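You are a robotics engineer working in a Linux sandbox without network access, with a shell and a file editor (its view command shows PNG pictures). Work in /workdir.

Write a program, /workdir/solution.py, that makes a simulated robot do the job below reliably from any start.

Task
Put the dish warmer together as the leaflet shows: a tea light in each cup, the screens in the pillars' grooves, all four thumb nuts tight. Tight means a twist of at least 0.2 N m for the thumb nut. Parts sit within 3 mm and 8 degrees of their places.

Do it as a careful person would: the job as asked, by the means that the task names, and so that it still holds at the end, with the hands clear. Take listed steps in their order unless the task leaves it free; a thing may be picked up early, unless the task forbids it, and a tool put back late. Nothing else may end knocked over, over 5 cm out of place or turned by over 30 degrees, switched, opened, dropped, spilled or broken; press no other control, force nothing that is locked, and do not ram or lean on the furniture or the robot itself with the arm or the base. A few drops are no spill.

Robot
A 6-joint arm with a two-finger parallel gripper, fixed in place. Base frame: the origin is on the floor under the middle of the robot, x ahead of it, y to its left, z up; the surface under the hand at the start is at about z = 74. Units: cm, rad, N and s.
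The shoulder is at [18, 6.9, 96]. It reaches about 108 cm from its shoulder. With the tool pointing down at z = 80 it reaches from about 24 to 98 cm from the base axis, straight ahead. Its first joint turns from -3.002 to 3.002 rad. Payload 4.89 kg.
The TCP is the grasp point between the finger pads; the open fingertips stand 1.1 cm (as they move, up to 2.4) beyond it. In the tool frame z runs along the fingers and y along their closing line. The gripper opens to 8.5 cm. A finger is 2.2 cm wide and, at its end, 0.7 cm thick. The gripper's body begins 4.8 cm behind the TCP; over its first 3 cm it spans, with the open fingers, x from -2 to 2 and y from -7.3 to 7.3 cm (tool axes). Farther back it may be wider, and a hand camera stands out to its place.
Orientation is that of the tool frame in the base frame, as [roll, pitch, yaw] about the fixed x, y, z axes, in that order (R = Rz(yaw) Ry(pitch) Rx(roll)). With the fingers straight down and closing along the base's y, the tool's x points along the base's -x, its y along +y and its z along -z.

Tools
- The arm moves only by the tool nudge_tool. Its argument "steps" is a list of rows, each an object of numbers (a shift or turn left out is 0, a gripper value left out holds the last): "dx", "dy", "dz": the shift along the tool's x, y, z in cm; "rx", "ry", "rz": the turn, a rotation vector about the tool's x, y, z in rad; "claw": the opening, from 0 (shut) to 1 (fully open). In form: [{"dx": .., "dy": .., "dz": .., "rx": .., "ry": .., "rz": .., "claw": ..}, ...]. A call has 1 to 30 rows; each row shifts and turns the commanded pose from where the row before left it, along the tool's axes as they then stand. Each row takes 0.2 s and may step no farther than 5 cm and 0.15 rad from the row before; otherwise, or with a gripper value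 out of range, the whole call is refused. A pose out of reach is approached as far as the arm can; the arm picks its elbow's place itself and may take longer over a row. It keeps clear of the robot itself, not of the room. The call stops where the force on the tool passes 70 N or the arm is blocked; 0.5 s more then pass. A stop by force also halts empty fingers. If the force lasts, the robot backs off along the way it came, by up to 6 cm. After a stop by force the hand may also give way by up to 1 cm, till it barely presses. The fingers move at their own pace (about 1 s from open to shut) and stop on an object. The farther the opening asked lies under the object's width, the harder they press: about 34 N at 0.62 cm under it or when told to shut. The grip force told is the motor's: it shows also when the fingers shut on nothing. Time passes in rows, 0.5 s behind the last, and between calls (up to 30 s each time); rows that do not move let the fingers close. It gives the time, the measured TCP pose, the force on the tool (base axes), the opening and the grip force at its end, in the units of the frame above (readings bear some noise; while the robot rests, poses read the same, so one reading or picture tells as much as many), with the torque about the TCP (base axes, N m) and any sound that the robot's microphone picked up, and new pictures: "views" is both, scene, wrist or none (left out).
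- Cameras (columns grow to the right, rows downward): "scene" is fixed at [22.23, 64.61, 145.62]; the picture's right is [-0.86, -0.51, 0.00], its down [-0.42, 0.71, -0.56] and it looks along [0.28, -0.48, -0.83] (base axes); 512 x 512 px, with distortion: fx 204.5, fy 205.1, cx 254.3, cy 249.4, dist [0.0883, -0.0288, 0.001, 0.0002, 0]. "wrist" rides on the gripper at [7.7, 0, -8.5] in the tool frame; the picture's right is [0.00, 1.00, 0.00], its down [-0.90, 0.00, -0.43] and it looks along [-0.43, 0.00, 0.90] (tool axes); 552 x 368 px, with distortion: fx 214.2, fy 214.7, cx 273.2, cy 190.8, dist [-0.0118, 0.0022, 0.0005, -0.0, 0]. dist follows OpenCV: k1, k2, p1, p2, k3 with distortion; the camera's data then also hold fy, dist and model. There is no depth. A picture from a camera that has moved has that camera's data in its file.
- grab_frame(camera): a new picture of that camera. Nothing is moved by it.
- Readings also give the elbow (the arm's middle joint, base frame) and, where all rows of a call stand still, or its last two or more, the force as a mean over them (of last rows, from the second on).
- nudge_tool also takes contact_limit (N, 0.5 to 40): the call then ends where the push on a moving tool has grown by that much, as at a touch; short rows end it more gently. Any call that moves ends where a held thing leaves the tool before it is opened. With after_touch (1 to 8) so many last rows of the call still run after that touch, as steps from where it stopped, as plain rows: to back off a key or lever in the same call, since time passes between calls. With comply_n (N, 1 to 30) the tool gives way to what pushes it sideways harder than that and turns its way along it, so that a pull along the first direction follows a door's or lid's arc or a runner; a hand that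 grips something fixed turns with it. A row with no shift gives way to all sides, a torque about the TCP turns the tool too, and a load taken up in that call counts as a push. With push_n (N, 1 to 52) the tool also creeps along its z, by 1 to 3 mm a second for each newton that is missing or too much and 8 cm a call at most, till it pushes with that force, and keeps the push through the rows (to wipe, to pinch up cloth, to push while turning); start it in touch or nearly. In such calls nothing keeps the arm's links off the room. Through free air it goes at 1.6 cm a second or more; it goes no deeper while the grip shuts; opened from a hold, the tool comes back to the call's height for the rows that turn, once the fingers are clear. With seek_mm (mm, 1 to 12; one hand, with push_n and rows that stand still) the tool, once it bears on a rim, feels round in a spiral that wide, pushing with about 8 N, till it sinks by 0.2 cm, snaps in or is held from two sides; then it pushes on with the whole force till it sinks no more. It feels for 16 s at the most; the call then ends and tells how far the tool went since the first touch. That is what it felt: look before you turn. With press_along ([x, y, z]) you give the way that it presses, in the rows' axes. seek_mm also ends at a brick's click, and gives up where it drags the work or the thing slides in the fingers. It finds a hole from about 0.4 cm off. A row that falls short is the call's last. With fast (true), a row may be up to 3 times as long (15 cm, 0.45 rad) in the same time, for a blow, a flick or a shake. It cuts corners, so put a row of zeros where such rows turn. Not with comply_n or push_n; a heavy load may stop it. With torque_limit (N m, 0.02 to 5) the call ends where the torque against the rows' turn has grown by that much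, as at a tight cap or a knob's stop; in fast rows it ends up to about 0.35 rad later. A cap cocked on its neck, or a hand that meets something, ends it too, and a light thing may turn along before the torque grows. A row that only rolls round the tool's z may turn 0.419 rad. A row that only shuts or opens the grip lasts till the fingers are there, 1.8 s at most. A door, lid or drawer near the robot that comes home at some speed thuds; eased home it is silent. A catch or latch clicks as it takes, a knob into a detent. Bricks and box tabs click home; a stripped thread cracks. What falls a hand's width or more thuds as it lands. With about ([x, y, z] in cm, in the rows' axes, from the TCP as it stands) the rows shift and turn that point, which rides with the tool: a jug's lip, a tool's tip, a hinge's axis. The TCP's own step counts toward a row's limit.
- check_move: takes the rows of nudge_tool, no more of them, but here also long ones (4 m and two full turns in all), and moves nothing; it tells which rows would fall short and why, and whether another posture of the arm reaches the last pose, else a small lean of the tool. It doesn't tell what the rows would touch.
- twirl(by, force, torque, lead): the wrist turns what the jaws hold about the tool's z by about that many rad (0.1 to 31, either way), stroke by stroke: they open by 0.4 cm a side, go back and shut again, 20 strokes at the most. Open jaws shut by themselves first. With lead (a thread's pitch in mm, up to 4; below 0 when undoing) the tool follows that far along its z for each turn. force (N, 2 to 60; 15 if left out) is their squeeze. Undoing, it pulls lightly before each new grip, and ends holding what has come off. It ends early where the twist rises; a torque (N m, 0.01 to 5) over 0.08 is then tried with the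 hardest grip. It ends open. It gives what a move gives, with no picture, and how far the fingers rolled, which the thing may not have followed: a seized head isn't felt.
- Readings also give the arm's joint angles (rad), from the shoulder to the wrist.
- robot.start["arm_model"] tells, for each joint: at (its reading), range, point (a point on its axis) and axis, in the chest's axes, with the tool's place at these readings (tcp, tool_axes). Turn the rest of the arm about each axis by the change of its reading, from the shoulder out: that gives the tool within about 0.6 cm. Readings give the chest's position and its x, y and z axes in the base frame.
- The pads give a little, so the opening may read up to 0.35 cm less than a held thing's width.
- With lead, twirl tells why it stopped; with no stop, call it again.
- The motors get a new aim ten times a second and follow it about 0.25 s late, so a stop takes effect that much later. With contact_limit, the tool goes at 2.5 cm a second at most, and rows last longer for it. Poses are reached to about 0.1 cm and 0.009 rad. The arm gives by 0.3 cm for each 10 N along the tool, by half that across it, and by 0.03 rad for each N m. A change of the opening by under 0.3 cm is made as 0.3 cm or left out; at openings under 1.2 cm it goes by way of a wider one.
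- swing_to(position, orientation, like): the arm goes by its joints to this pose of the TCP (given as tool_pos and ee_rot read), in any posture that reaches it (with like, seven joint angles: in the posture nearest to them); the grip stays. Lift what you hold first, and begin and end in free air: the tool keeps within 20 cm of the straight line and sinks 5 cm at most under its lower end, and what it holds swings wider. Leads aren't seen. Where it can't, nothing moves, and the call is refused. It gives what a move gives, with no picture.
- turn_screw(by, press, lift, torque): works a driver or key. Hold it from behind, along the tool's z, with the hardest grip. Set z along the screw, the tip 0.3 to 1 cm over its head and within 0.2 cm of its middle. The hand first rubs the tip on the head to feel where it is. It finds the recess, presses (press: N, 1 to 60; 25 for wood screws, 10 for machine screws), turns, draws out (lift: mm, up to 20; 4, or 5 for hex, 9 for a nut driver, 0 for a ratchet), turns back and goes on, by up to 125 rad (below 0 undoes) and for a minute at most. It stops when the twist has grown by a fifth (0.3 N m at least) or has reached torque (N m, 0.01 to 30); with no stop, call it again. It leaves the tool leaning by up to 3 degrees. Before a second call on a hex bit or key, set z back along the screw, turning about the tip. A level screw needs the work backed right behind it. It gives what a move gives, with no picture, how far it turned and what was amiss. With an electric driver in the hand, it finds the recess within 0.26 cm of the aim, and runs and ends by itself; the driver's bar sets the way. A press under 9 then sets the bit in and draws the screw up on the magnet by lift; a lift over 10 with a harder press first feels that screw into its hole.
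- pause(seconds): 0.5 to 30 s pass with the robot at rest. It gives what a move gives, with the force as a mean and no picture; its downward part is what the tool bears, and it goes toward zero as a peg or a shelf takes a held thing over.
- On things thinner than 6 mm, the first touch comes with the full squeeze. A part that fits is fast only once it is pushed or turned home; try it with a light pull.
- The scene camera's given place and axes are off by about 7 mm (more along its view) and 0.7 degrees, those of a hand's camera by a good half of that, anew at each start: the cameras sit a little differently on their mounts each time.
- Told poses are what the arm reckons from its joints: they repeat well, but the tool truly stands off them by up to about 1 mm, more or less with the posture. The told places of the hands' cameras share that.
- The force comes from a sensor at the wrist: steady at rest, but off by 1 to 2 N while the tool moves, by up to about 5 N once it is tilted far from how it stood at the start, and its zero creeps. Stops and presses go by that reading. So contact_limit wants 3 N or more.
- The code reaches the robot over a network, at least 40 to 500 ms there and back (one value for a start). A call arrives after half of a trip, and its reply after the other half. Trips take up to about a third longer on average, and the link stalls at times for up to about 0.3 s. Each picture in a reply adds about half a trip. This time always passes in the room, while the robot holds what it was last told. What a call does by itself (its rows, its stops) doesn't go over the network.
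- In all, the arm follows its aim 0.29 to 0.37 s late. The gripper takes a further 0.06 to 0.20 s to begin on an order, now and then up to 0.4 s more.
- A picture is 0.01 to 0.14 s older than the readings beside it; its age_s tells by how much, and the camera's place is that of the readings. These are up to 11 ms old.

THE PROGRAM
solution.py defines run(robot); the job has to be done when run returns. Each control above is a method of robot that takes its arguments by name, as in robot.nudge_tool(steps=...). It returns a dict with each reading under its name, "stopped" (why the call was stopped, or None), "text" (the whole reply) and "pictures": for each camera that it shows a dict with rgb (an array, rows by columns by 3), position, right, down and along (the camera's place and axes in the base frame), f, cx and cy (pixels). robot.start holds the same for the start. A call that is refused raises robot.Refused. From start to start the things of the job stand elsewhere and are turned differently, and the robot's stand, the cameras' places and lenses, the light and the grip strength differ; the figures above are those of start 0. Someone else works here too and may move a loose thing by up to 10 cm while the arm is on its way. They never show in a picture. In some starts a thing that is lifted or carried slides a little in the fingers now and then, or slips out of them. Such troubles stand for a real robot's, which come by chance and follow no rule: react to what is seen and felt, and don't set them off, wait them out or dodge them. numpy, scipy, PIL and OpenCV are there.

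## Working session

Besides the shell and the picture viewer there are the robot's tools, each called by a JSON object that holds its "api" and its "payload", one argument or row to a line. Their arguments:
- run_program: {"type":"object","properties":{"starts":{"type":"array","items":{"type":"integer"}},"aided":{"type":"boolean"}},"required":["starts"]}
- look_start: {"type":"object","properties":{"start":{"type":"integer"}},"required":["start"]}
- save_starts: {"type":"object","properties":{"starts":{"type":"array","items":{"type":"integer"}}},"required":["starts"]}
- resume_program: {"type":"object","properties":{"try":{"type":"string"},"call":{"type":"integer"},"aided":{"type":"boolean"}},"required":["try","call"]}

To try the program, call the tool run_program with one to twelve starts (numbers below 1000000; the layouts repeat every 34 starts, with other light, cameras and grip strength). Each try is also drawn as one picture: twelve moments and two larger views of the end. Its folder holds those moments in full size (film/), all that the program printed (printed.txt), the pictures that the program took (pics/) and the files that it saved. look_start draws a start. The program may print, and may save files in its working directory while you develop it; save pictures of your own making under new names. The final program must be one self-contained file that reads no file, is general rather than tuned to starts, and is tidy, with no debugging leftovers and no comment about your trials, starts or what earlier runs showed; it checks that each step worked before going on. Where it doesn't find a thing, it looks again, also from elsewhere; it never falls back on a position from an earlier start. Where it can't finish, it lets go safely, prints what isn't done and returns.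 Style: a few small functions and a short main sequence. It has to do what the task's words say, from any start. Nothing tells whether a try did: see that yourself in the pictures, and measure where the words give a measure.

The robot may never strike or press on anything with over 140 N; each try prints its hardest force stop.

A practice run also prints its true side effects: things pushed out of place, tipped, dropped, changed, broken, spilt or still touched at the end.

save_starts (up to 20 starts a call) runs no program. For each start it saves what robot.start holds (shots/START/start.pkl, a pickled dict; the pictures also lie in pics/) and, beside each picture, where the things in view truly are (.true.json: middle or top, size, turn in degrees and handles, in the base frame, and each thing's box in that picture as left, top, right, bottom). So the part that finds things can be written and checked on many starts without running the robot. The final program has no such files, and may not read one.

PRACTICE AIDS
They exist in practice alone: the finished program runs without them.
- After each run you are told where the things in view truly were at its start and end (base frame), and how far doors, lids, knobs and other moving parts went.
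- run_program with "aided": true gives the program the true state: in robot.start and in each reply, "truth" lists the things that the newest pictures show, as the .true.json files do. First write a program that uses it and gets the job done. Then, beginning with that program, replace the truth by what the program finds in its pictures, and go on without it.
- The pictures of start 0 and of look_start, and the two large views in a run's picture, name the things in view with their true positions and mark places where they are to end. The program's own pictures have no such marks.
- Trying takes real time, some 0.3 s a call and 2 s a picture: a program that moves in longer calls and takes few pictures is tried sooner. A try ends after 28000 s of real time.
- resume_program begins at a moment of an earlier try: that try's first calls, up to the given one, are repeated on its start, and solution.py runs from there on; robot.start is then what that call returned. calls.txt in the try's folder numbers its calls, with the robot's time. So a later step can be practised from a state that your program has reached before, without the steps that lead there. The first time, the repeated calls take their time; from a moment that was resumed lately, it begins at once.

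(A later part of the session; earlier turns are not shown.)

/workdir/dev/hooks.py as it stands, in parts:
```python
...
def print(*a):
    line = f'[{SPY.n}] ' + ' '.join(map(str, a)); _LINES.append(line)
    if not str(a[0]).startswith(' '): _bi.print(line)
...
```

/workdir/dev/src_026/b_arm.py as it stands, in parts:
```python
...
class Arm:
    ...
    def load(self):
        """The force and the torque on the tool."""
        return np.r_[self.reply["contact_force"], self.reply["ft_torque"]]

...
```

{"api": "run_program", "payload": {
  "starts": [10,2,8],
  "aided": true
}}

```text
start 10: the program ran to its end; ended at 1633 s after 494 calls; force stops 0; side effects: none; picture: runs/027_start10/film.png
truly, at the start (base frame, cm): warmer base middle [60.6, 25.6, 78.5], turned 80.0 degrees; candle cup middle [65.7, -1.4, 74.7], turned -63.0 degrees; tea light middle [53.5, -14.5, 74.9], turned -12.0 degrees; candle cup middle [76.5, 18.2, 74.7], turned -170.0 degrees; tea light middle [69.4, -17.4, 74.9], turned -49.0 degrees; candle cup middle [85.3, 4.8, 74.7], turned -84.0 degrees; tea light middle [42.2, 1.0, 74.9], turned -178.0 degrees; grooved pillar middle [63.6, 6.0, 77.1], turned -1.0 degrees; grooved pillar middle [88.3, -8.5, 77.1], turned -89.0 degrees; grooved pillar middle [74.8, 9.4, 77.1], turned -24.0 degrees; grooved pillar middle [57.9, 6.2, 77.1], turned -57.0 degrees; wind screen middle [64.0, 49.0, 76.9], turned 0.0 degrees; wind screen middle [64.0, 44.0, 76.9], turned 0.0 degrees; top grate middle [62.1, 70.7, 75.1], turned 47.0 degrees; thumb nut middle [70.5, -11.4, 74.7], turned 160.0 degrees; thumb nut middle [37.2, -5.9, 74.7], turned 92.0 degrees
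truly, at the end (base frame, cm): warmer base middle [60.4, 25.6, 78.5], turned 79.0 degrees; candle cup middle [61.7, 32.3, 76.0], turned -90.0 degrees; tea light middle [64.3, 24.0, 76.8], turned 83.0 degrees; candle cup middle [59.2, 19.0, 75.9], turned 6.0 degrees; tea light middle [60.3, 25.6, 76.6], turned 13.0 degrees; candle cup middle [60.4, 25.6, 75.9], turned 168.0 degrees; tea light middle [59.3, 19.3, 77.3], turned 100.0 degrees; grooved pillar middle [63.6, 6.0, 77.1], turned -1.0 degrees; grooved pillar middle [88.3, -8.5, 77.1], turned -89.0 degrees; grooved pillar middle [74.8, 9.4, 77.1], turned -24.0 degrees; grooved pillar middle [57.9, 6.2, 77.1], turned -57.0 degrees; wind screen middle [64.0, 49.0, 76.9], turned 0.0 degrees; wind screen middle [64.0, 44.0, 76.9], turned 0.0 degrees; top grate middle [62.1, 70.7, 75.1], turned 47.0 degrees; thumb nut middle [70.5, -11.4, 74.7], turned 160.0 degrees; thumb nut middle [37.2, -5.9, 74.7], turned 92.0 degrees
ld thing left the tool; the commanded pose is now the measured one.
[29] DROP candle cup bring tool [63.2  9.8 89.7] from [65.8 -1.4] on base [-15.1  -5.3  15.7] [([62.6, 9.6, 75.4], 163)]
[36] Trouble: the fingers shut to 0.0 cm on the cup.
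[68] Trouble: the held thing left the tool (late test).
[72] DROP candle cup bring tool [59.2 24.4 85.8] from [85.4  4.8] on base [-1.5  1.3 11.8] [([59.4, 24.9, 76.5], 0)]
[82] fetch cup [59.9 25.  76. ] up [ 0.  0. -1.]
[92] put down cup [32.4 34.5 76.2] tilt 90 [([32.1, 34.8, 76.4], 90)]
[93] fetch cup [32.1 34.8 76.2] up [-0.3  1.   0. ]
[95] fetch cup [32.  34.9 76.4] up [-1. -0.  0.]
[105] put down cup [31.9 35.  74.7] tilt 0 [([31.9, 35.1, 74.8], 0)]
[121] fetch cup [62.6  9.8 74.8] up [ 0.  0. -1.]
[133] put down cup [32.2 35.5 74.8] tilt 179 [([32.6, 35.2, 74.7], 180)]
[134] fetch cup [32.7 35.2 74.8] up [ 0.  0. -1.]
[143] put down cup [31.5 35.6 76.4] tilt 90 [([31.5, 35.5, 76.4], 90)]
[144] fetch cup [31.4 35.6 76.4] up [ 1.   0.3 -0. ]
[146] fetch cup [31.5 35.6 76.4] up [-1.  0.  0.]
[161] put down cup [30.9 36.  76.4] tilt 90 [([31.0, 35.9, 76.4], 90)]
[162] fetch cup [31.  35.9 76.4] up [-1. -0.  0.]
[170] put down cup [30.9 36.  74.7] tilt 0 [([31.0, 36.0, 74.8], 0)]
[198] Trouble: the held thing left the tool (late test).
[202] DROP tea light bring tool [59.6 19.5 85.9] from [42.4  0.9] on base [-6.1 -0.3 11.9] [([59.3, 19.3, 77.3], 28)]
[221] Trouble: the held thing left the tool (late test).
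[225] DROP tea light bring tool [61.4 27.6 86.1] from [ 53.6 -14.6] on base [ 2.2 -0.5 12.1] [([64.3, 24.0, 76.8], 27)]
[257] fetch tea light [87.  45.2 75.9] up [-1.  0.  0.]
[282] Trouble: no tea light was found.
[288] Trouble: the tea light is not where it was seen.
[320] Trouble: no tea light was found.
[326] Trouble: the tea light is not where it was seen.
[349] fetch tea light [87.  45.1 75.9] up [-1.  0.  0.]
[374] Trouble: no tea light was found.
[380] fetch tea light [64.5 24.  76.1] up [ 0.  0. -1.]
[381] Trouble: the tea light is not where it was seen.
[387] Trouble: the tea light is not where it was seen.
[410] fetch tea light [86.9 44.5 75.9] up [-1.  0.  0.]
[435] Trouble: no tea light was found.
[441] fetch tea light [64.  24.1 76.1] up [ 0.  0. -1.]
[442] Trouble: the tea light is not where it was seen.
[465] fetch tea light [86.6 43.3 75.9] up [-1.  0.  0.]
[490] Trouble: no tea light was found.
[494] Not in place: 1 x grate, 2 x screen, 4 x thumb nut, 4 x pillar, 1 x tea light
cpu 237 seated 5

start 2: the program ran to its end; ended at 2316 s after 762 calls; force stops 0; side effects: none; picture: runs/027_start2/film.png
truly, at the start (base frame, cm): warmer base middle [75.7, -26.2, 78.5], turned -135.0 degrees; candle cup middle [77.1, -5.6, 74.7], turned -156.0 degrees; tea light middle [73.1, -73.6, 74.9], turned -158.0 degrees; candle cup middle [40.3, -31.7, 74.7], turned -130.0 degrees; tea light middle [74.0, -44.3, 74.9], turned 95.0 degrees; candle cup middle [69.7, -59.2, 74.7], turned -116.0 degrees; tea light middle [55.1, -34.4, 74.9], turned 23.0 degrees; grooved pillar middle [49.0, -62.8, 77.1], turned -22.0 degrees; grooved pillar middle [62.9, -45.5, 77.1], turned -25.0 degrees; grooved pillar middle [34.9, -38.3, 77.1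], turned -36.0 degrees; grooved pillar middle [62.2, -57.9, 77.1], turned -48.0 degrees; wind screen middle [94.0, -10.6, 76.9], turned -45.0 degrees; wind screen middle [90.5, -14.1, 76.9], turned -45.0 degrees; top grate middle [105.5, 2.5, 75.1], turned 153.0 degrees; thumb nut middle [56.8, -52.7, 74.7], turned -34.0 degrees; thumb nut middle [47.1, -50.5, 74.7], turned 18.0 degrees
truly, at the end (base frame, cm): warmer base middle [75.7, -26.2, 78.5], turned -135.0 degrees; candle cup middle [70.9, -31.0, 75.9], turned 84.0 degrees; tea light middle [75.7, -26.1, 76.6], turned -4.0 degrees; candle cup middle [80.5, -21.3, 75.9], turned -123.0 degrees; tea light middle [80.5, -21.3, 76.6], turned 179.0 degrees; candle cup middle [75.7, -26.2, 75.9], turned -64.0 degrees; tea light middle [70.9, -31.0, 76.6], turned -106.0 degrees; grooved pillar middle [48.9, -64.1, 77.1], turned -18.0 degrees; grooved pillar middle [85.1, -19.6, 76.2], turned -127.0 degrees; grooved pillar middle [79.7, -14.4, 78.3], turned -132.0 degrees; grooved pillar middle [62.2, -57.9, 77.1], turned -48.0 degrees; wind screen middle [94.0, -10.6, 76.9], turned -45.0 degrees; wind screen middle [90.5, -14.1, 76.9], turned -45.0 degrees; top grate middle [105.5, 2.5, 75.1], turned 153.0 degrees; thumb nut middle [67.4, -13.2, 74.7], turned 92.0 degrees; leaflet middle [98.7, -44.4, 87.3], turned -138.0 degrees
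fetch tea light [101.2 -29.6  75.9] up [-1.  0.  0.]
[317] fetch tea light [ 73.2 -73.5  74.9] up [0. 0. 1.]
[328] put down tea light [ 44.  -17.   74.9] tilt 0 [([44.0, -17.1, 74.9], 0)]
[381] fetch tea light [ 79.4 -29.3  77.1] up [-1.  0.  0.]
[391] put down tea light [ 43.9 -16.9  74.9] tilt 0 [([43.9, -17.0, 74.9], 180)]
[399] fetch tea light [ 43.9 -16.9  74.9] up [-0. -0. -1.]
[407] put down tea light [ 43.1 -16.9  75.9] tilt 90 [([43.0, -17.0, 75.9], 90)]
[408] fetch tea light [ 43.1 -16.8  75.9] up [-0.5  0.9 -0. ]
[409] fetch tea light [ 43.1 -16.9  75.9] up [-1.  0. -0.]
[417] put down tea light [ 44.  -17.   75.9] tilt 90 [([44.0, -17.1, 75.9], 90)]
[418] fetch tea light [ 44.  -17.   75.9] up [-1.  0. -0.]
[426] put down tea light [ 44.  -16.9  74.9] tilt 0 [([44.0, -17.1, 74.9], 0)]
[453] Trouble: the held thing left the tool (late test).
[457] DROP grooved pillar bring tool [ 79.9 -14.   91.3] from [ 34.7 -38. ] on base [11.5  5.5 17.3] [([79.7, -14.4, 78.3], 0)]
[472] Trouble: the held thing left the tool (late test).
[476] DROP grooved pillar bring tool [ 87.4 -22.   91.4] from [ 62.7 -45.3] on base [11.2 -5.4 17.4] [([85.1, -19.6, 76.2], 90)]
[480] fetch pillar [ 85.2 -19.5  76.6] up [-1.  0.  0.]
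[516] Trouble: the pillar sticks 1.9 cm over its seat.
[523] put down pillar [ 49.  -62.8  77.1] tilt 0 [([49.0, -63.1, 77.1], 0)]
[543] Trouble: the pillar sticks 2.0 cm over its seat.
[550] put down pillar [ 49.2 -63.   77.1] tilt 0 [([49.0, -63.2, 77.1], 0)]
[577] Trouble: the pillar sticks 2.0 cm over its seat.
[584] put down pillar [ 49.  -63.3  77.1] tilt 0 [([48.9, -63.4, 77.1], 0)]
[604] Trouble: the pillar sticks 2.0 cm over its seat.
[611] put down pillar [ 49.  -63.5  77.1] tilt 0 [([48.8, -63.5, 77.1], 0)]
[631] Trouble: the pillar sticks 2.0 cm over its seat.
[637] put down pillar [ 49.  -63.4  77.1] tilt 0 [([48.8, -63.6, 77.1], 0)]
[658] Trouble: the pillar sticks 2.0 cm over its seat.
[665] put down pillar [ 48.8 -63.5  77.1] tilt 0 [([48.8, -63.6, 77.1], 0)]
[697] Trouble: the pillar sticks 2.0 cm over its seat.
[703] put down pillar [ 48.9 -63.7  77.1] tilt 0 [([48.8, -63.7, 77.1], 0)]
[724] Trouble: the pillar sticks 2.0 cm over its seat.
[731] put down pillar [ 48.8 -63.6  77.1] tilt 0 [([48.8, -63.9, 77.1], 0)]
[752] Trouble: the pillar sticks 2.0 cm over its seat.
[759] put down pillar [ 48.9 -64.   77.1] tilt 0 [([48.9, -64.1, 77.1], 0)]
[762] Not in place: 1 x grate, 2 x screen, 4 x thumb nut, 3 x pillar
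cpu 218 seated 7

start 8: the program ran to its end; ended at 10912 s after 2790 calls; force stops 0; side effects: dw nut3 on the floor; picture: runs/027_start8/film.png
truly, at the start (base frame, cm): warmer base middle [59.4, -19.5, 78.5], turned 158.0 degrees; candle cup middle [52.6, -47.4, 74.7], turned -132.0 degrees; tea light middle [75.0, -32.1, 74.9], turned -161.0 degrees; candle cup middle [37.8, -62.0, 74.7], turned 139.0 degrees; tea light middle [27.4, -36.5, 74.9], turned 174.0 degrees; candle cup middle [64.4, -54.9, 74.7], turned -176.0 degrees; tea light middle [31.6, -55.0, 74.9], turned 169.0 degrees; grooved pillar middle [67.2, -68.2, 77.1], turned -63.0 degrees; grooved pillar middle [75.9, -42.9, 77.1], turned 69.0 degrees; grooved pillar middle [41.1, -37.8, 77.1], turned -29.0 degrees; grooved pillar middle [47.1, -62.7, 77.1], turned 43.0 degrees; wind screen middle [83.4, -14.1, 76.9], turned -45.0 degrees; wind screen middle [79.9, -17.6, 76.9], turned -45.0 degrees; top grate middle [98.2, -2.6, 75.1], turned -52.0 degrees; thumb nut middle [60.8, -47.1, 74.7], turned 158.0 degrees; thumb nut middle [47.5, -51.9, 74.7], turned -92.0 degrees
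truly, at the end (base frame, cm): warmer base middle [59.3, -19.4, 78.5], turned 158.0 degrees; candle cup middle [65.7, -22.0, 75.9], turned -140.0 degrees; tea light middle [53.0, -16.7, 76.6], turned -12.0 degrees; candle cup middle [59.4, -19.4, 75.9], turned -149.0 degrees; tea light middle [65.7, -22.0, 76.6], turned -156.0 degrees; candle cup middle [53.1, -16.8, 75.9], turned 76.0 degrees; tea light middle [59.4, -19.3, 76.6], turned -107.0 degrees; grooved pillar middle [71.7, -18.6, 78.3], turned 155.0 degrees; grooved pillar middle [67.6, -28.7, 78.3], turned 157.0 degrees; grooved pillar middle [47.0, -20.3, 78.3], turned -21.0 degrees; grooved pillar middle [51.1, -10.2, 78.3], turned -22.0 degrees; wind screen middle [61.4, -14.3, 77.5], turned -22.0 degrees; wind screen middle [57.3, -24.5, 77.5], turned 158.0 degrees; top grate middle [59.4, -19.4, 82.5], turned 158.0 degrees; thumb nut middle [50.7, -10.0, 82.6], turned -68.0 degrees; thumb nut middle [46.6, -20.2, 82.6], turned 161.0 degrees
 [-1.  0.  0.]
[1560] put down thumb nut [ 37.  -72.1  74.7] tilt 0 [([37.0, -72.1, 74.7], 180)]
[1614] fetch thumb nut [ 37.1 -72.1  74.8] up [ 0.  0. -1.]
[1623] put down thumb nut [ 37.  -72.7  75.3] tilt 90 [([36.6, -72.7, 75.4], 90)]
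[1674] fetch thumb nut [ 36.6 -73.1  75.3] up [-1.  0.  0.]
[1683] put down thumb nut [ 36.9 -72.   74.7] tilt 0 [([37.1, -72.0, 74.7], 180)]
[1737] fetch thumb nut [ 37.2 -72.   74.8] up [ 0.  0. -1.]
[1746] put down thumb nut [ 36.9 -72.8  75.3] tilt 90 [([36.6, -72.7, 75.4], 90)]
[1797] fetch thumb nut [ 36.6 -73.1  75.3] up [-1.  0.  0.]
[1806] put down thumb nut [ 37.  -72.   74.7] tilt 0 [([36.9, -72.0, 75.5], 179)]
[1860] fetch thumb nut [ 36.9 -72.   74.8] up [ 0.  0. -1.]
[1869] put down thumb nut [ 36.9 -72.8  75.3] tilt 90 [([37.2, -72.8, 75.4], 90)]
[1920] fetch thumb nut [ 36.9 -73.   75.3] up [-1.   0.3  0. ]
[1948] Trouble: no thumb nut was found.
[1980] Trouble: no thumb nut was found.
[2037] fetch thumb nut [ 37.2 -73.2  75.3] up [-1.  0.  0.]
[2046] put down thumb nut [ 38.  -72.9  74.6] tilt 0 [([38.0, -72.9, 74.7], 180)]
[2097] fetch thumb nut [ 38.2 -72.5  75.3] up [-1.  0.  0.]
[2150] fetch thumb nut [ 37.6 -72.3  74.8] up [ 0.  0. -1.]
[2159] put down thumb nut [ 37.9 -72.8  75.3] tilt 90 [([37.9, -72.8, 75.3], 90)]
[2210] fetch thumb nut [ 38.  -73.2  75.3] up [-1.  0.  0.]
[2220] put down thumb nut [ 38.1 -72.9  74.6] tilt 0 [([38.0, -73.2, 74.7], 180)]
[2271] fetch thumb nut [ 38.1 -73.3  75.3] up [-1.  0.  0.]
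[2276] Trouble: the fingers shut to 0.0 cm on the thumb nut.
[2336] fetch thumb nut [ 37.7 -73.1  74.8] up [ 0.  0. -1.]
[2345] put down thumb nut [ 38.  -73.7  75.3] tilt 90 [([38.2, -73.7, 75.4], 90)]
[2383] fetch thumb nut [ 38.1 -73.2  74.8] up [0. 0. 1.]
[2385] fetch thumb nut [ 38.2 -74.1  75.3] up [-1.  0.  0.]
[2395] put down thumb nut [ 38.  -53.   74.7] tilt 0 [([38.0, -53.1, 74.7], 180)]
[2449] fetch thumb nut [ 38.  -53.2  74.8] up [ 0.  0. -1.]
[2505] fetch thumb nut [ 37.9 -53.1  74.8] up [ 0.  0. -1.]
[2558] fetch thumb nut [ 38.  -53.1  74.8] up [ 0.  0. -1.]
[2614] fetch thumb nut [ 38.  -53.2  74.8] up [ 0.  0. -1.]
[2670] fetch thumb nut [ 38.  -53.1  74.8] up [ 0.  0. -1.]
[2723] fetch thumb nut [ 38.  -52.9  74.8] up [0. 0. 1.]
[2776] fetch thumb nut [ 38.  -53.1  74.8] up [ 0.  0. -1.]
[2785] put down thumb nut [ 37.9 -53.7  75.3] tilt 90 [([40.0, -53.8, 75.4], 90)]
[2786] Trouble: the thumb nut cannot be gripped.
[2790] Not in place: 2 x thumb nut
cpu 2000 seated 15
```

```bash
cd /workdir; sed -n '/^\[198\]/,/^\[257\]/p' runs/027_start10/lines.txt | cut -c1-150; sed -n '/^\[472\]/,/^\[516\]/p' runs/027_start2/lines.txt | cut -c1-150; grep -h "DROP\|Trouble" runs/027_start2/lines.txt | head -12 | cut -c1-170;  grep -h "DROP\|Trouble" runs/027_start8/lines.txt | head -32 | cut -c1-170
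```

```text
[198] Trouble: the held thing left the tool (late test).
[202] DROP tea light bring tool [59.6 19.5 85.9] from [42.4  0.9] on base [-6.1 -0.3 11.9] [([59.3, 19.3, 77.3], 28)]
[204]     base [ 0.02 -0.03] -0.0004 [0.82 1.  ]
[206]     base [-0.01  0.02] 0.0013 [0.82 0.97]
[206]   seat tea light False [-0.33 -0.09  0.02] [ 0.004 -0.012 -0.   ] 0.76
[207]     base [-0.01 -0.01] 0.0003 [0.82 0.96]
[207]   seat tea light False [-0.33 -0.   -0.04] [ 0.005 -0.022  0.   ] 0.68
[209]     base [ 0.02 -0.  ] -0.0004 [0.83 0.96]
[209]   seat tea light True [-0.12  0.24  0.1 ] [ 0.008  0.01  -0.   ] 0.7
[217]     held [-0.01  0.02  0.01] [ 0.  0. -0.] [0.91 0.68] at [-0.01 -0.05  3.05]
[217]     base [-0.02  0.01] -0.0004 [0.81 0.8 ]
[218]     held [-0.    0.03 -0.  ] [-0.    -0.001 -0.   ] [0.86 0.72] at [-0.01 -0.02  3.05]
[218]     base [ 0.   -0.01] -0.0006 [0.77 0.64]
[221] Trouble: the held thing left the tool (late test).
[225] DROP tea light bring tool [61.4 27.6 86.1] from [ 53.6 -14.6] on base [ 2.2 -0.5 12.1] [([64.3, 24.0, 76.8], 27)]
[227]     base [ 0.03 -0.  ] -0.0001 [0.78 1.  ]
[250]     held [ 0.02 -0.01  0.02] [ 0. -0.  0.] [0.87 0.74] at [-0.09 -0.06  3.  ]
[250]     base [-0.04  0.01] 0.0011 [0.8  0.81]
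[251]     held [0.02 0.04 0.01] [-0.  0. -0.] [0.69 0.76] at [-0.07 -0.02  3.01]
[251]     base [0.02 0.01] -0.0007 [0.74 0.64]
[254]     lower tea light 0.4 -> 0.44 False [0.7, 0.0, -0.2] [-0.01, 0.09, 0.02]
[257]     base [ 0.   -0.02] -0.0001 [0.74 0.79]
[472] Trouble: the held thing left the tool (late test).
[476] DROP grooved pillar bring tool [ 87.4 -22.   91.4] from [ 62.7 -45.3] on base [11.2 -5.4 17.4] [([85.1, -19.6, 76.2], 90)]
[478]     base [ 0.01 -0.  ] 0.0006 [0.78 1.  ]
[480] fetch pillar [ 85.2 -19.5  76.6] up [-1.  0.  0.]
[507]     held [-0.   -0.06  0.01] [ 0.    -0.002 -0.   ] [0.9  0.78] at [-0.07 -0.01  5.77]
[507]     base [ 0.01 -0.  ] -0.0004 [0.83 0.66]
[508]     held [ 0.01 -0.02  0.  ] [ 0.    -0.001  0.   ] [0.93 0.78] at [-0.06 -0.03  5.78]
[508]     base [-0.01 -0.01] -0.0005 [0.69 0.54]
[511]     lower pillar 7.1 -> 7.11 False [0.0, 1.3, 0.3] [-0.19, 0.01, 0.0]
[512]     lower pillar -0.5 -> 1.96 True [0.6, -0.3, 2.1] [0.02, 0.06, 0.0]
[513]     lower pillar -0.5 -> 1.95 True [0.8, -0.1, 2.2] [-0.02, 0.05, -0.01]
[514]     lower pillar -0.5 -> 1.94 True [1.0, 0.4, 2.9] [-0.04, 0.12, -0.01]
[515]     lower pillar -0.5 -> 1.94 True [1.0, -0.4, 2.1] [0.01, 0.08, -0.01]
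[516]     lower pillar -0.5 -> 1.94 True [0.9, 0.0, 2.5] [0.01, 0.13, 0.0]
[29] Trouble: the held thing left the tool (late test).
[33] DROP candle cup bring tool [ 72.2 -31.3  82.3] from [ 40.3 -31.7] on base [-6.1 -1.2  8.3] [([72.2, -31.4, 76.5], 0)]
[122] Trouble: the fingers shut to 0.0 cm on the cup.
[166] Trouble: the held thing left the tool (late test).
[170] DROP candle cup bring tool [ 80.4 -22.8  81.4] from [ 47.2 -15. ] on base [ 5.7 -1.   7.4] [([80.4, -22.2, 76.4], 12)]
[204] Trouble: the held thing left the tool (late test).
[208] DROP tea light bring tool [ 70.9 -30.9  82.3] from [ 55.2 -34.5] on base [-6.8  0.   8.3] [([70.9, -31.0, 76.6], 0)]
[224] Trouble: the held thing left the tool (late test).
[228] DROP tea light bring tool [ 77.5 -26.8  82.9] from [ 74.  -44.4] on base [ 0.8 -1.7  8.9] [([77.4, -26.7, 77.6], 0)]
[238] Trouble: the looks at the tea light do not agree.
[243] Trouble: the tea light is not where it was seen.
[453] Trouble: the held thing left the tool (late test).
[63] Trouble: the held thing left the tool (late test).
[67] DROP candle cup bring tool [ 59.4 -19.4  84.2] from [ 37.7 -62. ] on base [-0.  -0.1 10.2] [([59.4, -19.5, 76.0], 0)]
[82] Trouble: the held thing left the tool (late test).
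[86] DROP candle cup bring tool [ 53.1 -17.1  81.1] from [ 64.4 -54.9] on base [6.7 0.1 7.1] [([53.0, -16.9, 76.0], 0)]
[97] Trouble: stopped in row 2: the held thing left the tool; the commanded pose is now the measured one.
[101] DROP tea light bring tool [ 27.4 -36.4  88. ] from [ 27.3 -36.5] on base [23.5 27.5 14. ] [([30.2, -38.0, 74.9], 0)]
[114] Trouble: the held thing left the tool (late test).
[118] DROP tea light bring tool [ 65.7 -22.   82.8] from [ 30.2 -38.1] on base [-6.8 -0.   8.8] [([65.8, -22.1, 76.6], 0)]
[149] Trouble: the held thing left the tool (late test).
[153] DROP tea light bring tool [ 53.  -17.   82.3] from [ 75.1 -32.2] on base [6.8 0.  8.3] [([53.0, -16.9, 76.6], 0)]
[205] Trouble: the held thing left the tool (late test).
[209] DROP grooved pillar bring tool [ 67.9 -28.8  91.3] from [ 75.8 -43.3] on base [-11.4   5.5  17.3] [([67.7, -28.8, 78.3], 0)]
[237] Trouble: the held thing left the tool (late test).
[241] DROP grooved pillar bring tool [ 72.  -18.7  91.5] from [ 16.  -48.9] on base [-11.5  -5.5  17.5] [([71.8, -18.6, 78.3], 0)]
[344] Trouble: the held thing left the tool (late test).
[348] DROP thumb nut bring tool [ 46.8 -20.4  88.5] from [ 44.  -46.2] on base [11.4  5.5 14.5] [([60.8, -47.1, 74.7], 0)]
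[356] Trouble: stopped in row 2: the held thing left the tool; the commanded pose is now the measured one.
[360] DROP thumb nut bring tool [ 47.  -20.5  87.8] from [ 46.6 -20.4] on base [11.1  5.4 13.8] [([60.8, -47.1, 74.7], 0)]
[380] Trouble: the thumb nut does not screw down tight.
[419] Trouble: stopped in row 2: the held thing left the tool; the commanded pose is now the measured one.
[423] DROP thumb nut bring tool [ 40.2 -54.   87.9] from [ 40.1 -54. ] on base [ 4.7 39.3 13.9] [([47.6, -52.0, 74.7], 0)]
[606] Trouble: no thumb nut was found.
[788] Trouble: the thumb nut is not where it was seen.
[1013] Trouble: the held thing left the tool (test).
[1017] DROP thumb nut bring tool [ 45.1 -68.9  86.4] from [ 45.1 -69. ] on base [-5.5 51.2 12.3] [([44.5, -68.8, 84.3], 17)]
[1134] Trouble: the thumb nut is not where it was seen.
[1366] Trouble: no thumb nut was found.
[1430] Trouble: stopped in row 14: the held thing left the tool; the commanded pose is now the measured one.
[1434] DROP thumb nut put_down tool [ 31.3 -67.6  81.4] from [ 32.3 -68. ] on base [ 7.8 55.2  7.4] [([29.6, -76.9, 74.7], 180)]
[1948] Trouble: no thumb nut was found.
[1980] Trouble: no thumb nut was found.
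[2276] Trouble: the fingers shut to 0.0 cm on the thumb nut.
```

```bash
cd /workdir; python dev/lv.py 027_start10 4 0.7 204-207 228-230 378-381; cp dev/out/a.jpg dev/out/b.jpg; python dev/lv.py 027_start2 4 0.7 478-484; python - <<'E'
import cv2,numpy as np
a,b=cv2.imread('/workdir/dev/out/b.jpg'),cv2.imread('/workdir/dev/out/a.jpg'); w=max(a.shape[1],b.shape[1])
cv2.imwrite('/workdir/dev/out/a.jpg',np.vstack([cv2.copyMakeBorder(i,0,0,0,w-i.shape[1],0) for i in (a,b)]))
E
```

```text
(no output)
```

View /workdir/dev/out/a.jpg

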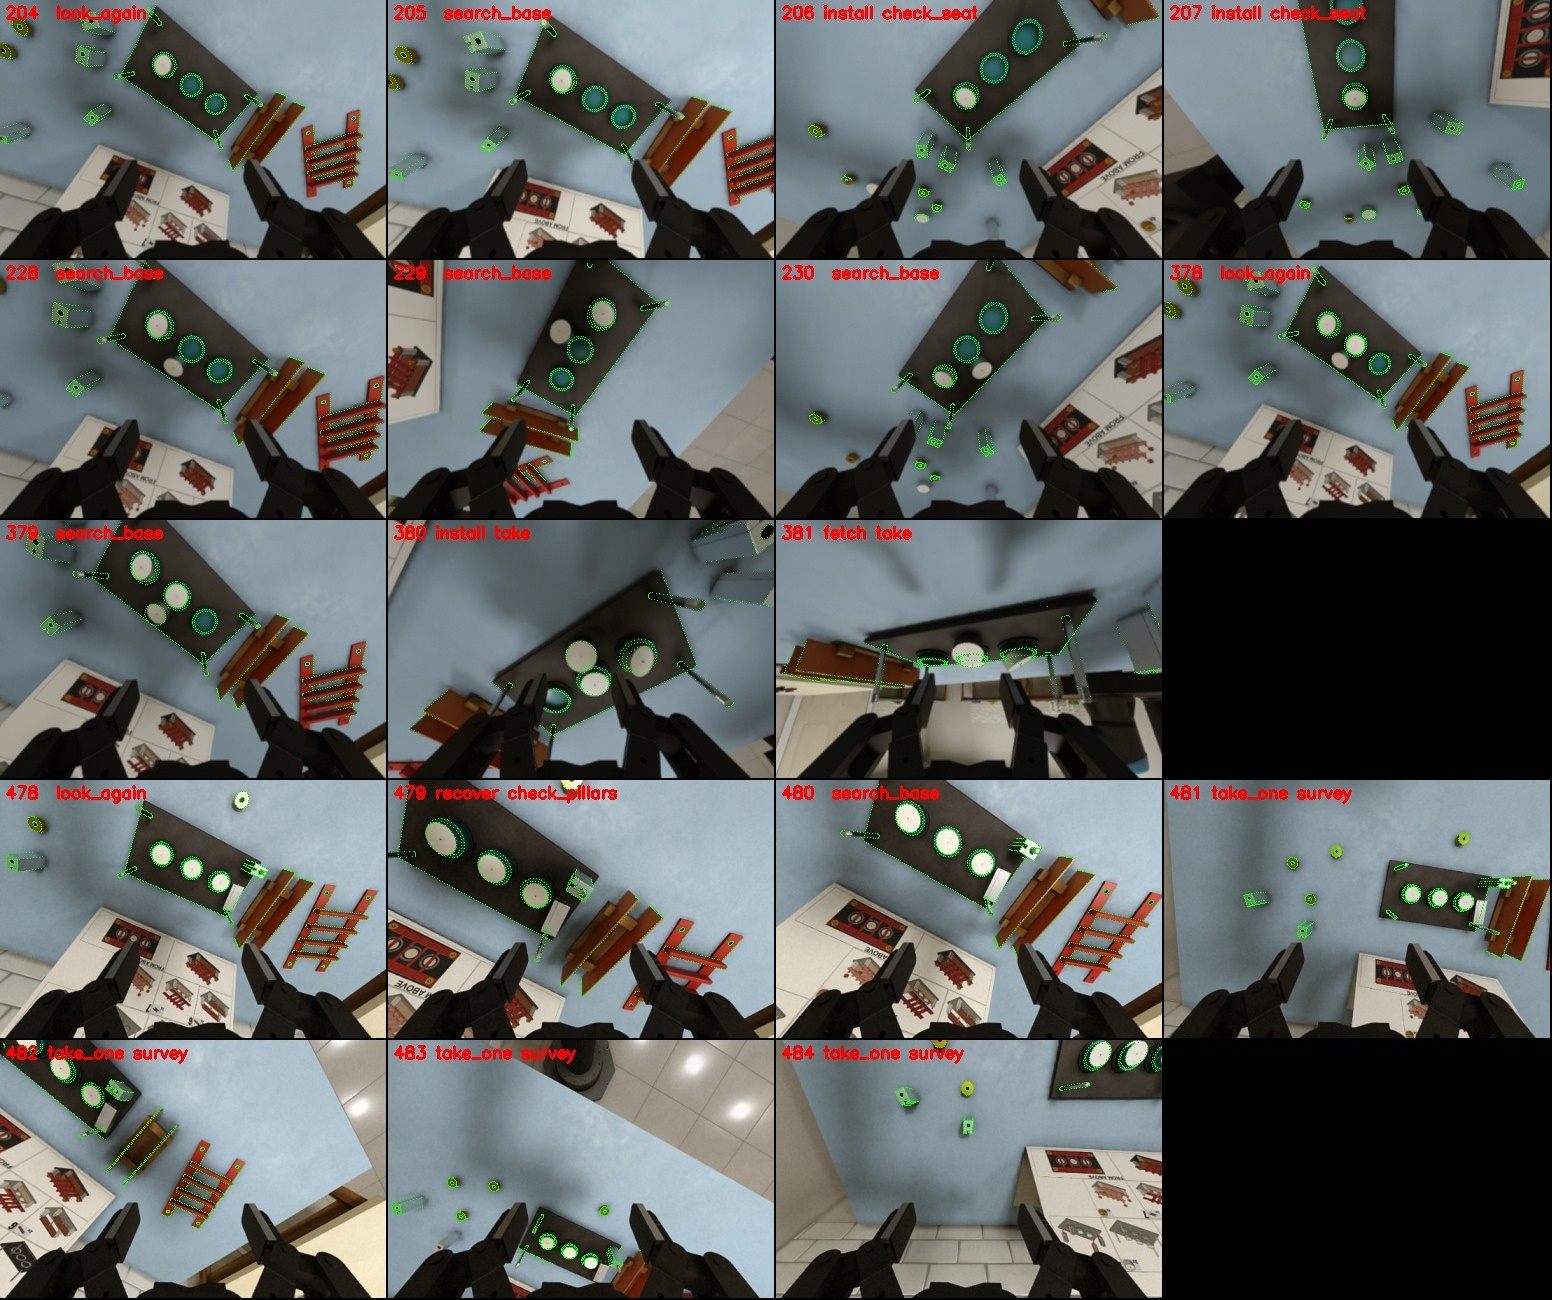

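```bash
cd /workdir; python - <<'E'
import pickle, numpy as np
L=pickle.load(open('runs/027_start8/log.pkl','rb'))
for e in L[2447:2456]+L[2502:2510]+L[2721:2727]:
    W=[(np.round(p[:3,3],1).tolist(),np.round(p[2,:3],1).tolist()) for n,p,s,h in e['world']['things'] if n=='thumb nut' and s is None] if 'world' in e else ''
    print(e['n'],'/'.join(e['stack'][-3:]),np.round(e.get('tool_pos',[]),1),np.round(e.get('ee_rot',[]),2),e.get('gripper_width'),W)
E
python dev/lv.py 027_start8 6 1.05 160,100,400,330 2450-2455 2506-2510 2724-2726
```

```text
2447 take_one/pick_out/survey [ 88.9  13.4 104.1] [ 3.14  0.   -2.98] 8.52 [([38.0, -53.2, 75.5], [0.0, 0.0, -1.0])]
2448 take_one/pick_out/survey [ 43.5  -6.  104. ] [ 3.14 -0.25  2.99] 8.52 [([38.0, -53.2, 75.5], [0.0, 0.0, -1.0])]
2449 take_one/pick_out/survey [ 71.6 -34.2 104. ] [-3.14 -0.    2.66] 8.52 [([38.0, -53.2, 75.5], [0.0, 0.0, -1.0])]
2450 fetch/fetch/take [ 36.4 -58.9  87.3] [ 3.13 -0.79  1.31] 4.4 
2451 fetch/fetch/take [ 36.4 -58.9  81.6] [ 3.14 -0.79  1.31] 4.4 [([38.0, -53.2, 75.5], [0.0, 0.0, -1.0])]
2452 take_one/pick_out/survey [ 36.4 -58.9  87.4] [ 3.14 -0.78  1.31] 4.4 
2453 take_one/pick_out/survey [ 55.7 -37.  104. ] [ 3.14 -0.25  2.5 ] 8.48 [([37.9, -53.2, 74.0], [0.0, -0.0, 1.0])]
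2454 take_one/pick_out/survey [ 80.5 -38.7 104. ] [3.14 0.   2.66] 8.48 [([38.1, -53.0, 74.0], [0.0, -0.0, 1.0])]
2455 take_one/pick_out/survey [ 42.  -11.9 104. ] [-3.14 -0.25  2.82] 8.48 [([38.1, -53.0, 74.0], [0.0, -0.0, 1.0])]
2502 take_one/pick_out/survey [ 67.2  -9.8 104. ] [-3.14 -0.25  2.98] 8.52 [([37.9, -53.1, 75.5], [0.0, 0.0, -1.0])]
2503 take_one/pick_out/survey [ 88.8  13.4 104. ] [-3.14  0.   -2.98] 8.52 [([37.9, -53.1, 75.5], [0.0, 0.0, -1.0])]
2504 take_one/pick_out/survey [ 43.5  -6.  104. ] [ 3.14 -0.25  2.98] 8.52 [([37.9, -53.1, 75.5], [0.0, 0.0, -1.0])]
2505 take_one/pick_out/survey [ 71.6 -34.2 104. ] [-3.14 -0.    2.66] 8.52 [([37.9, -53.1, 75.5], [0.0, 0.0, -1.0])]
2506 fetch/fetch/take [ 36.4 -58.8  87.3] [ 3.14 -0.78  1.31] 4.32 
2507 fetch/fetch/take [ 36.4 -58.9  81.6] [-3.14 -0.78  1.31] 4.32 [([37.9, -53.1, 75.5], [0.0, 0.0, -1.0])]
2508 take_one/pick_out/survey [ 36.4 -58.9  87.4] [-3.14 -0.78  1.31] 4.32 
2509 take_one/pick_out/survey [ 55.7 -37.  104. ] [ 3.14 -0.25  2.5 ] 8.52 [([37.9, -53.2, 74.0], [0.0, -0.0, 1.0])]
2721 take_one/pick_out/survey [ 76.3 -23.3 104. ] [-3.14  0.    2.82] 8.52 [([38.0, -52.9, 74.0], [0.0, 0.0, 1.0])]
2722 take_one/pick_out/survey [ 64.5 -60.3 104. ] [ 3.14 -0.    2.34] 8.52 [([38.0, -52.9, 74.0], [0.0, 0.0, 1.0])]
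2723 take_one/pick_out/survey [ 65.4 -44.2 104. ] [3.14 0.   2.5 ] 8.52 [([38.0, -52.9, 74.0], [0.0, 0.0, 1.0])]
2724 fetch/fetch/take [ 38.  -52.9  87.2] [ 3.14 -0.    1.57] 4.4 
2725 fetch/fetch/take [ 38.  -52.9  83.8] [ 3.14 -0.    1.57] 4.4 [([38.0, -52.9, 74.0], [0.0, 0.0, 1.0])]
2726 take_one/pick_out/survey [ 38.  -52.9  87.2] [ 3.14 -0.    1.57] 4.4 
```

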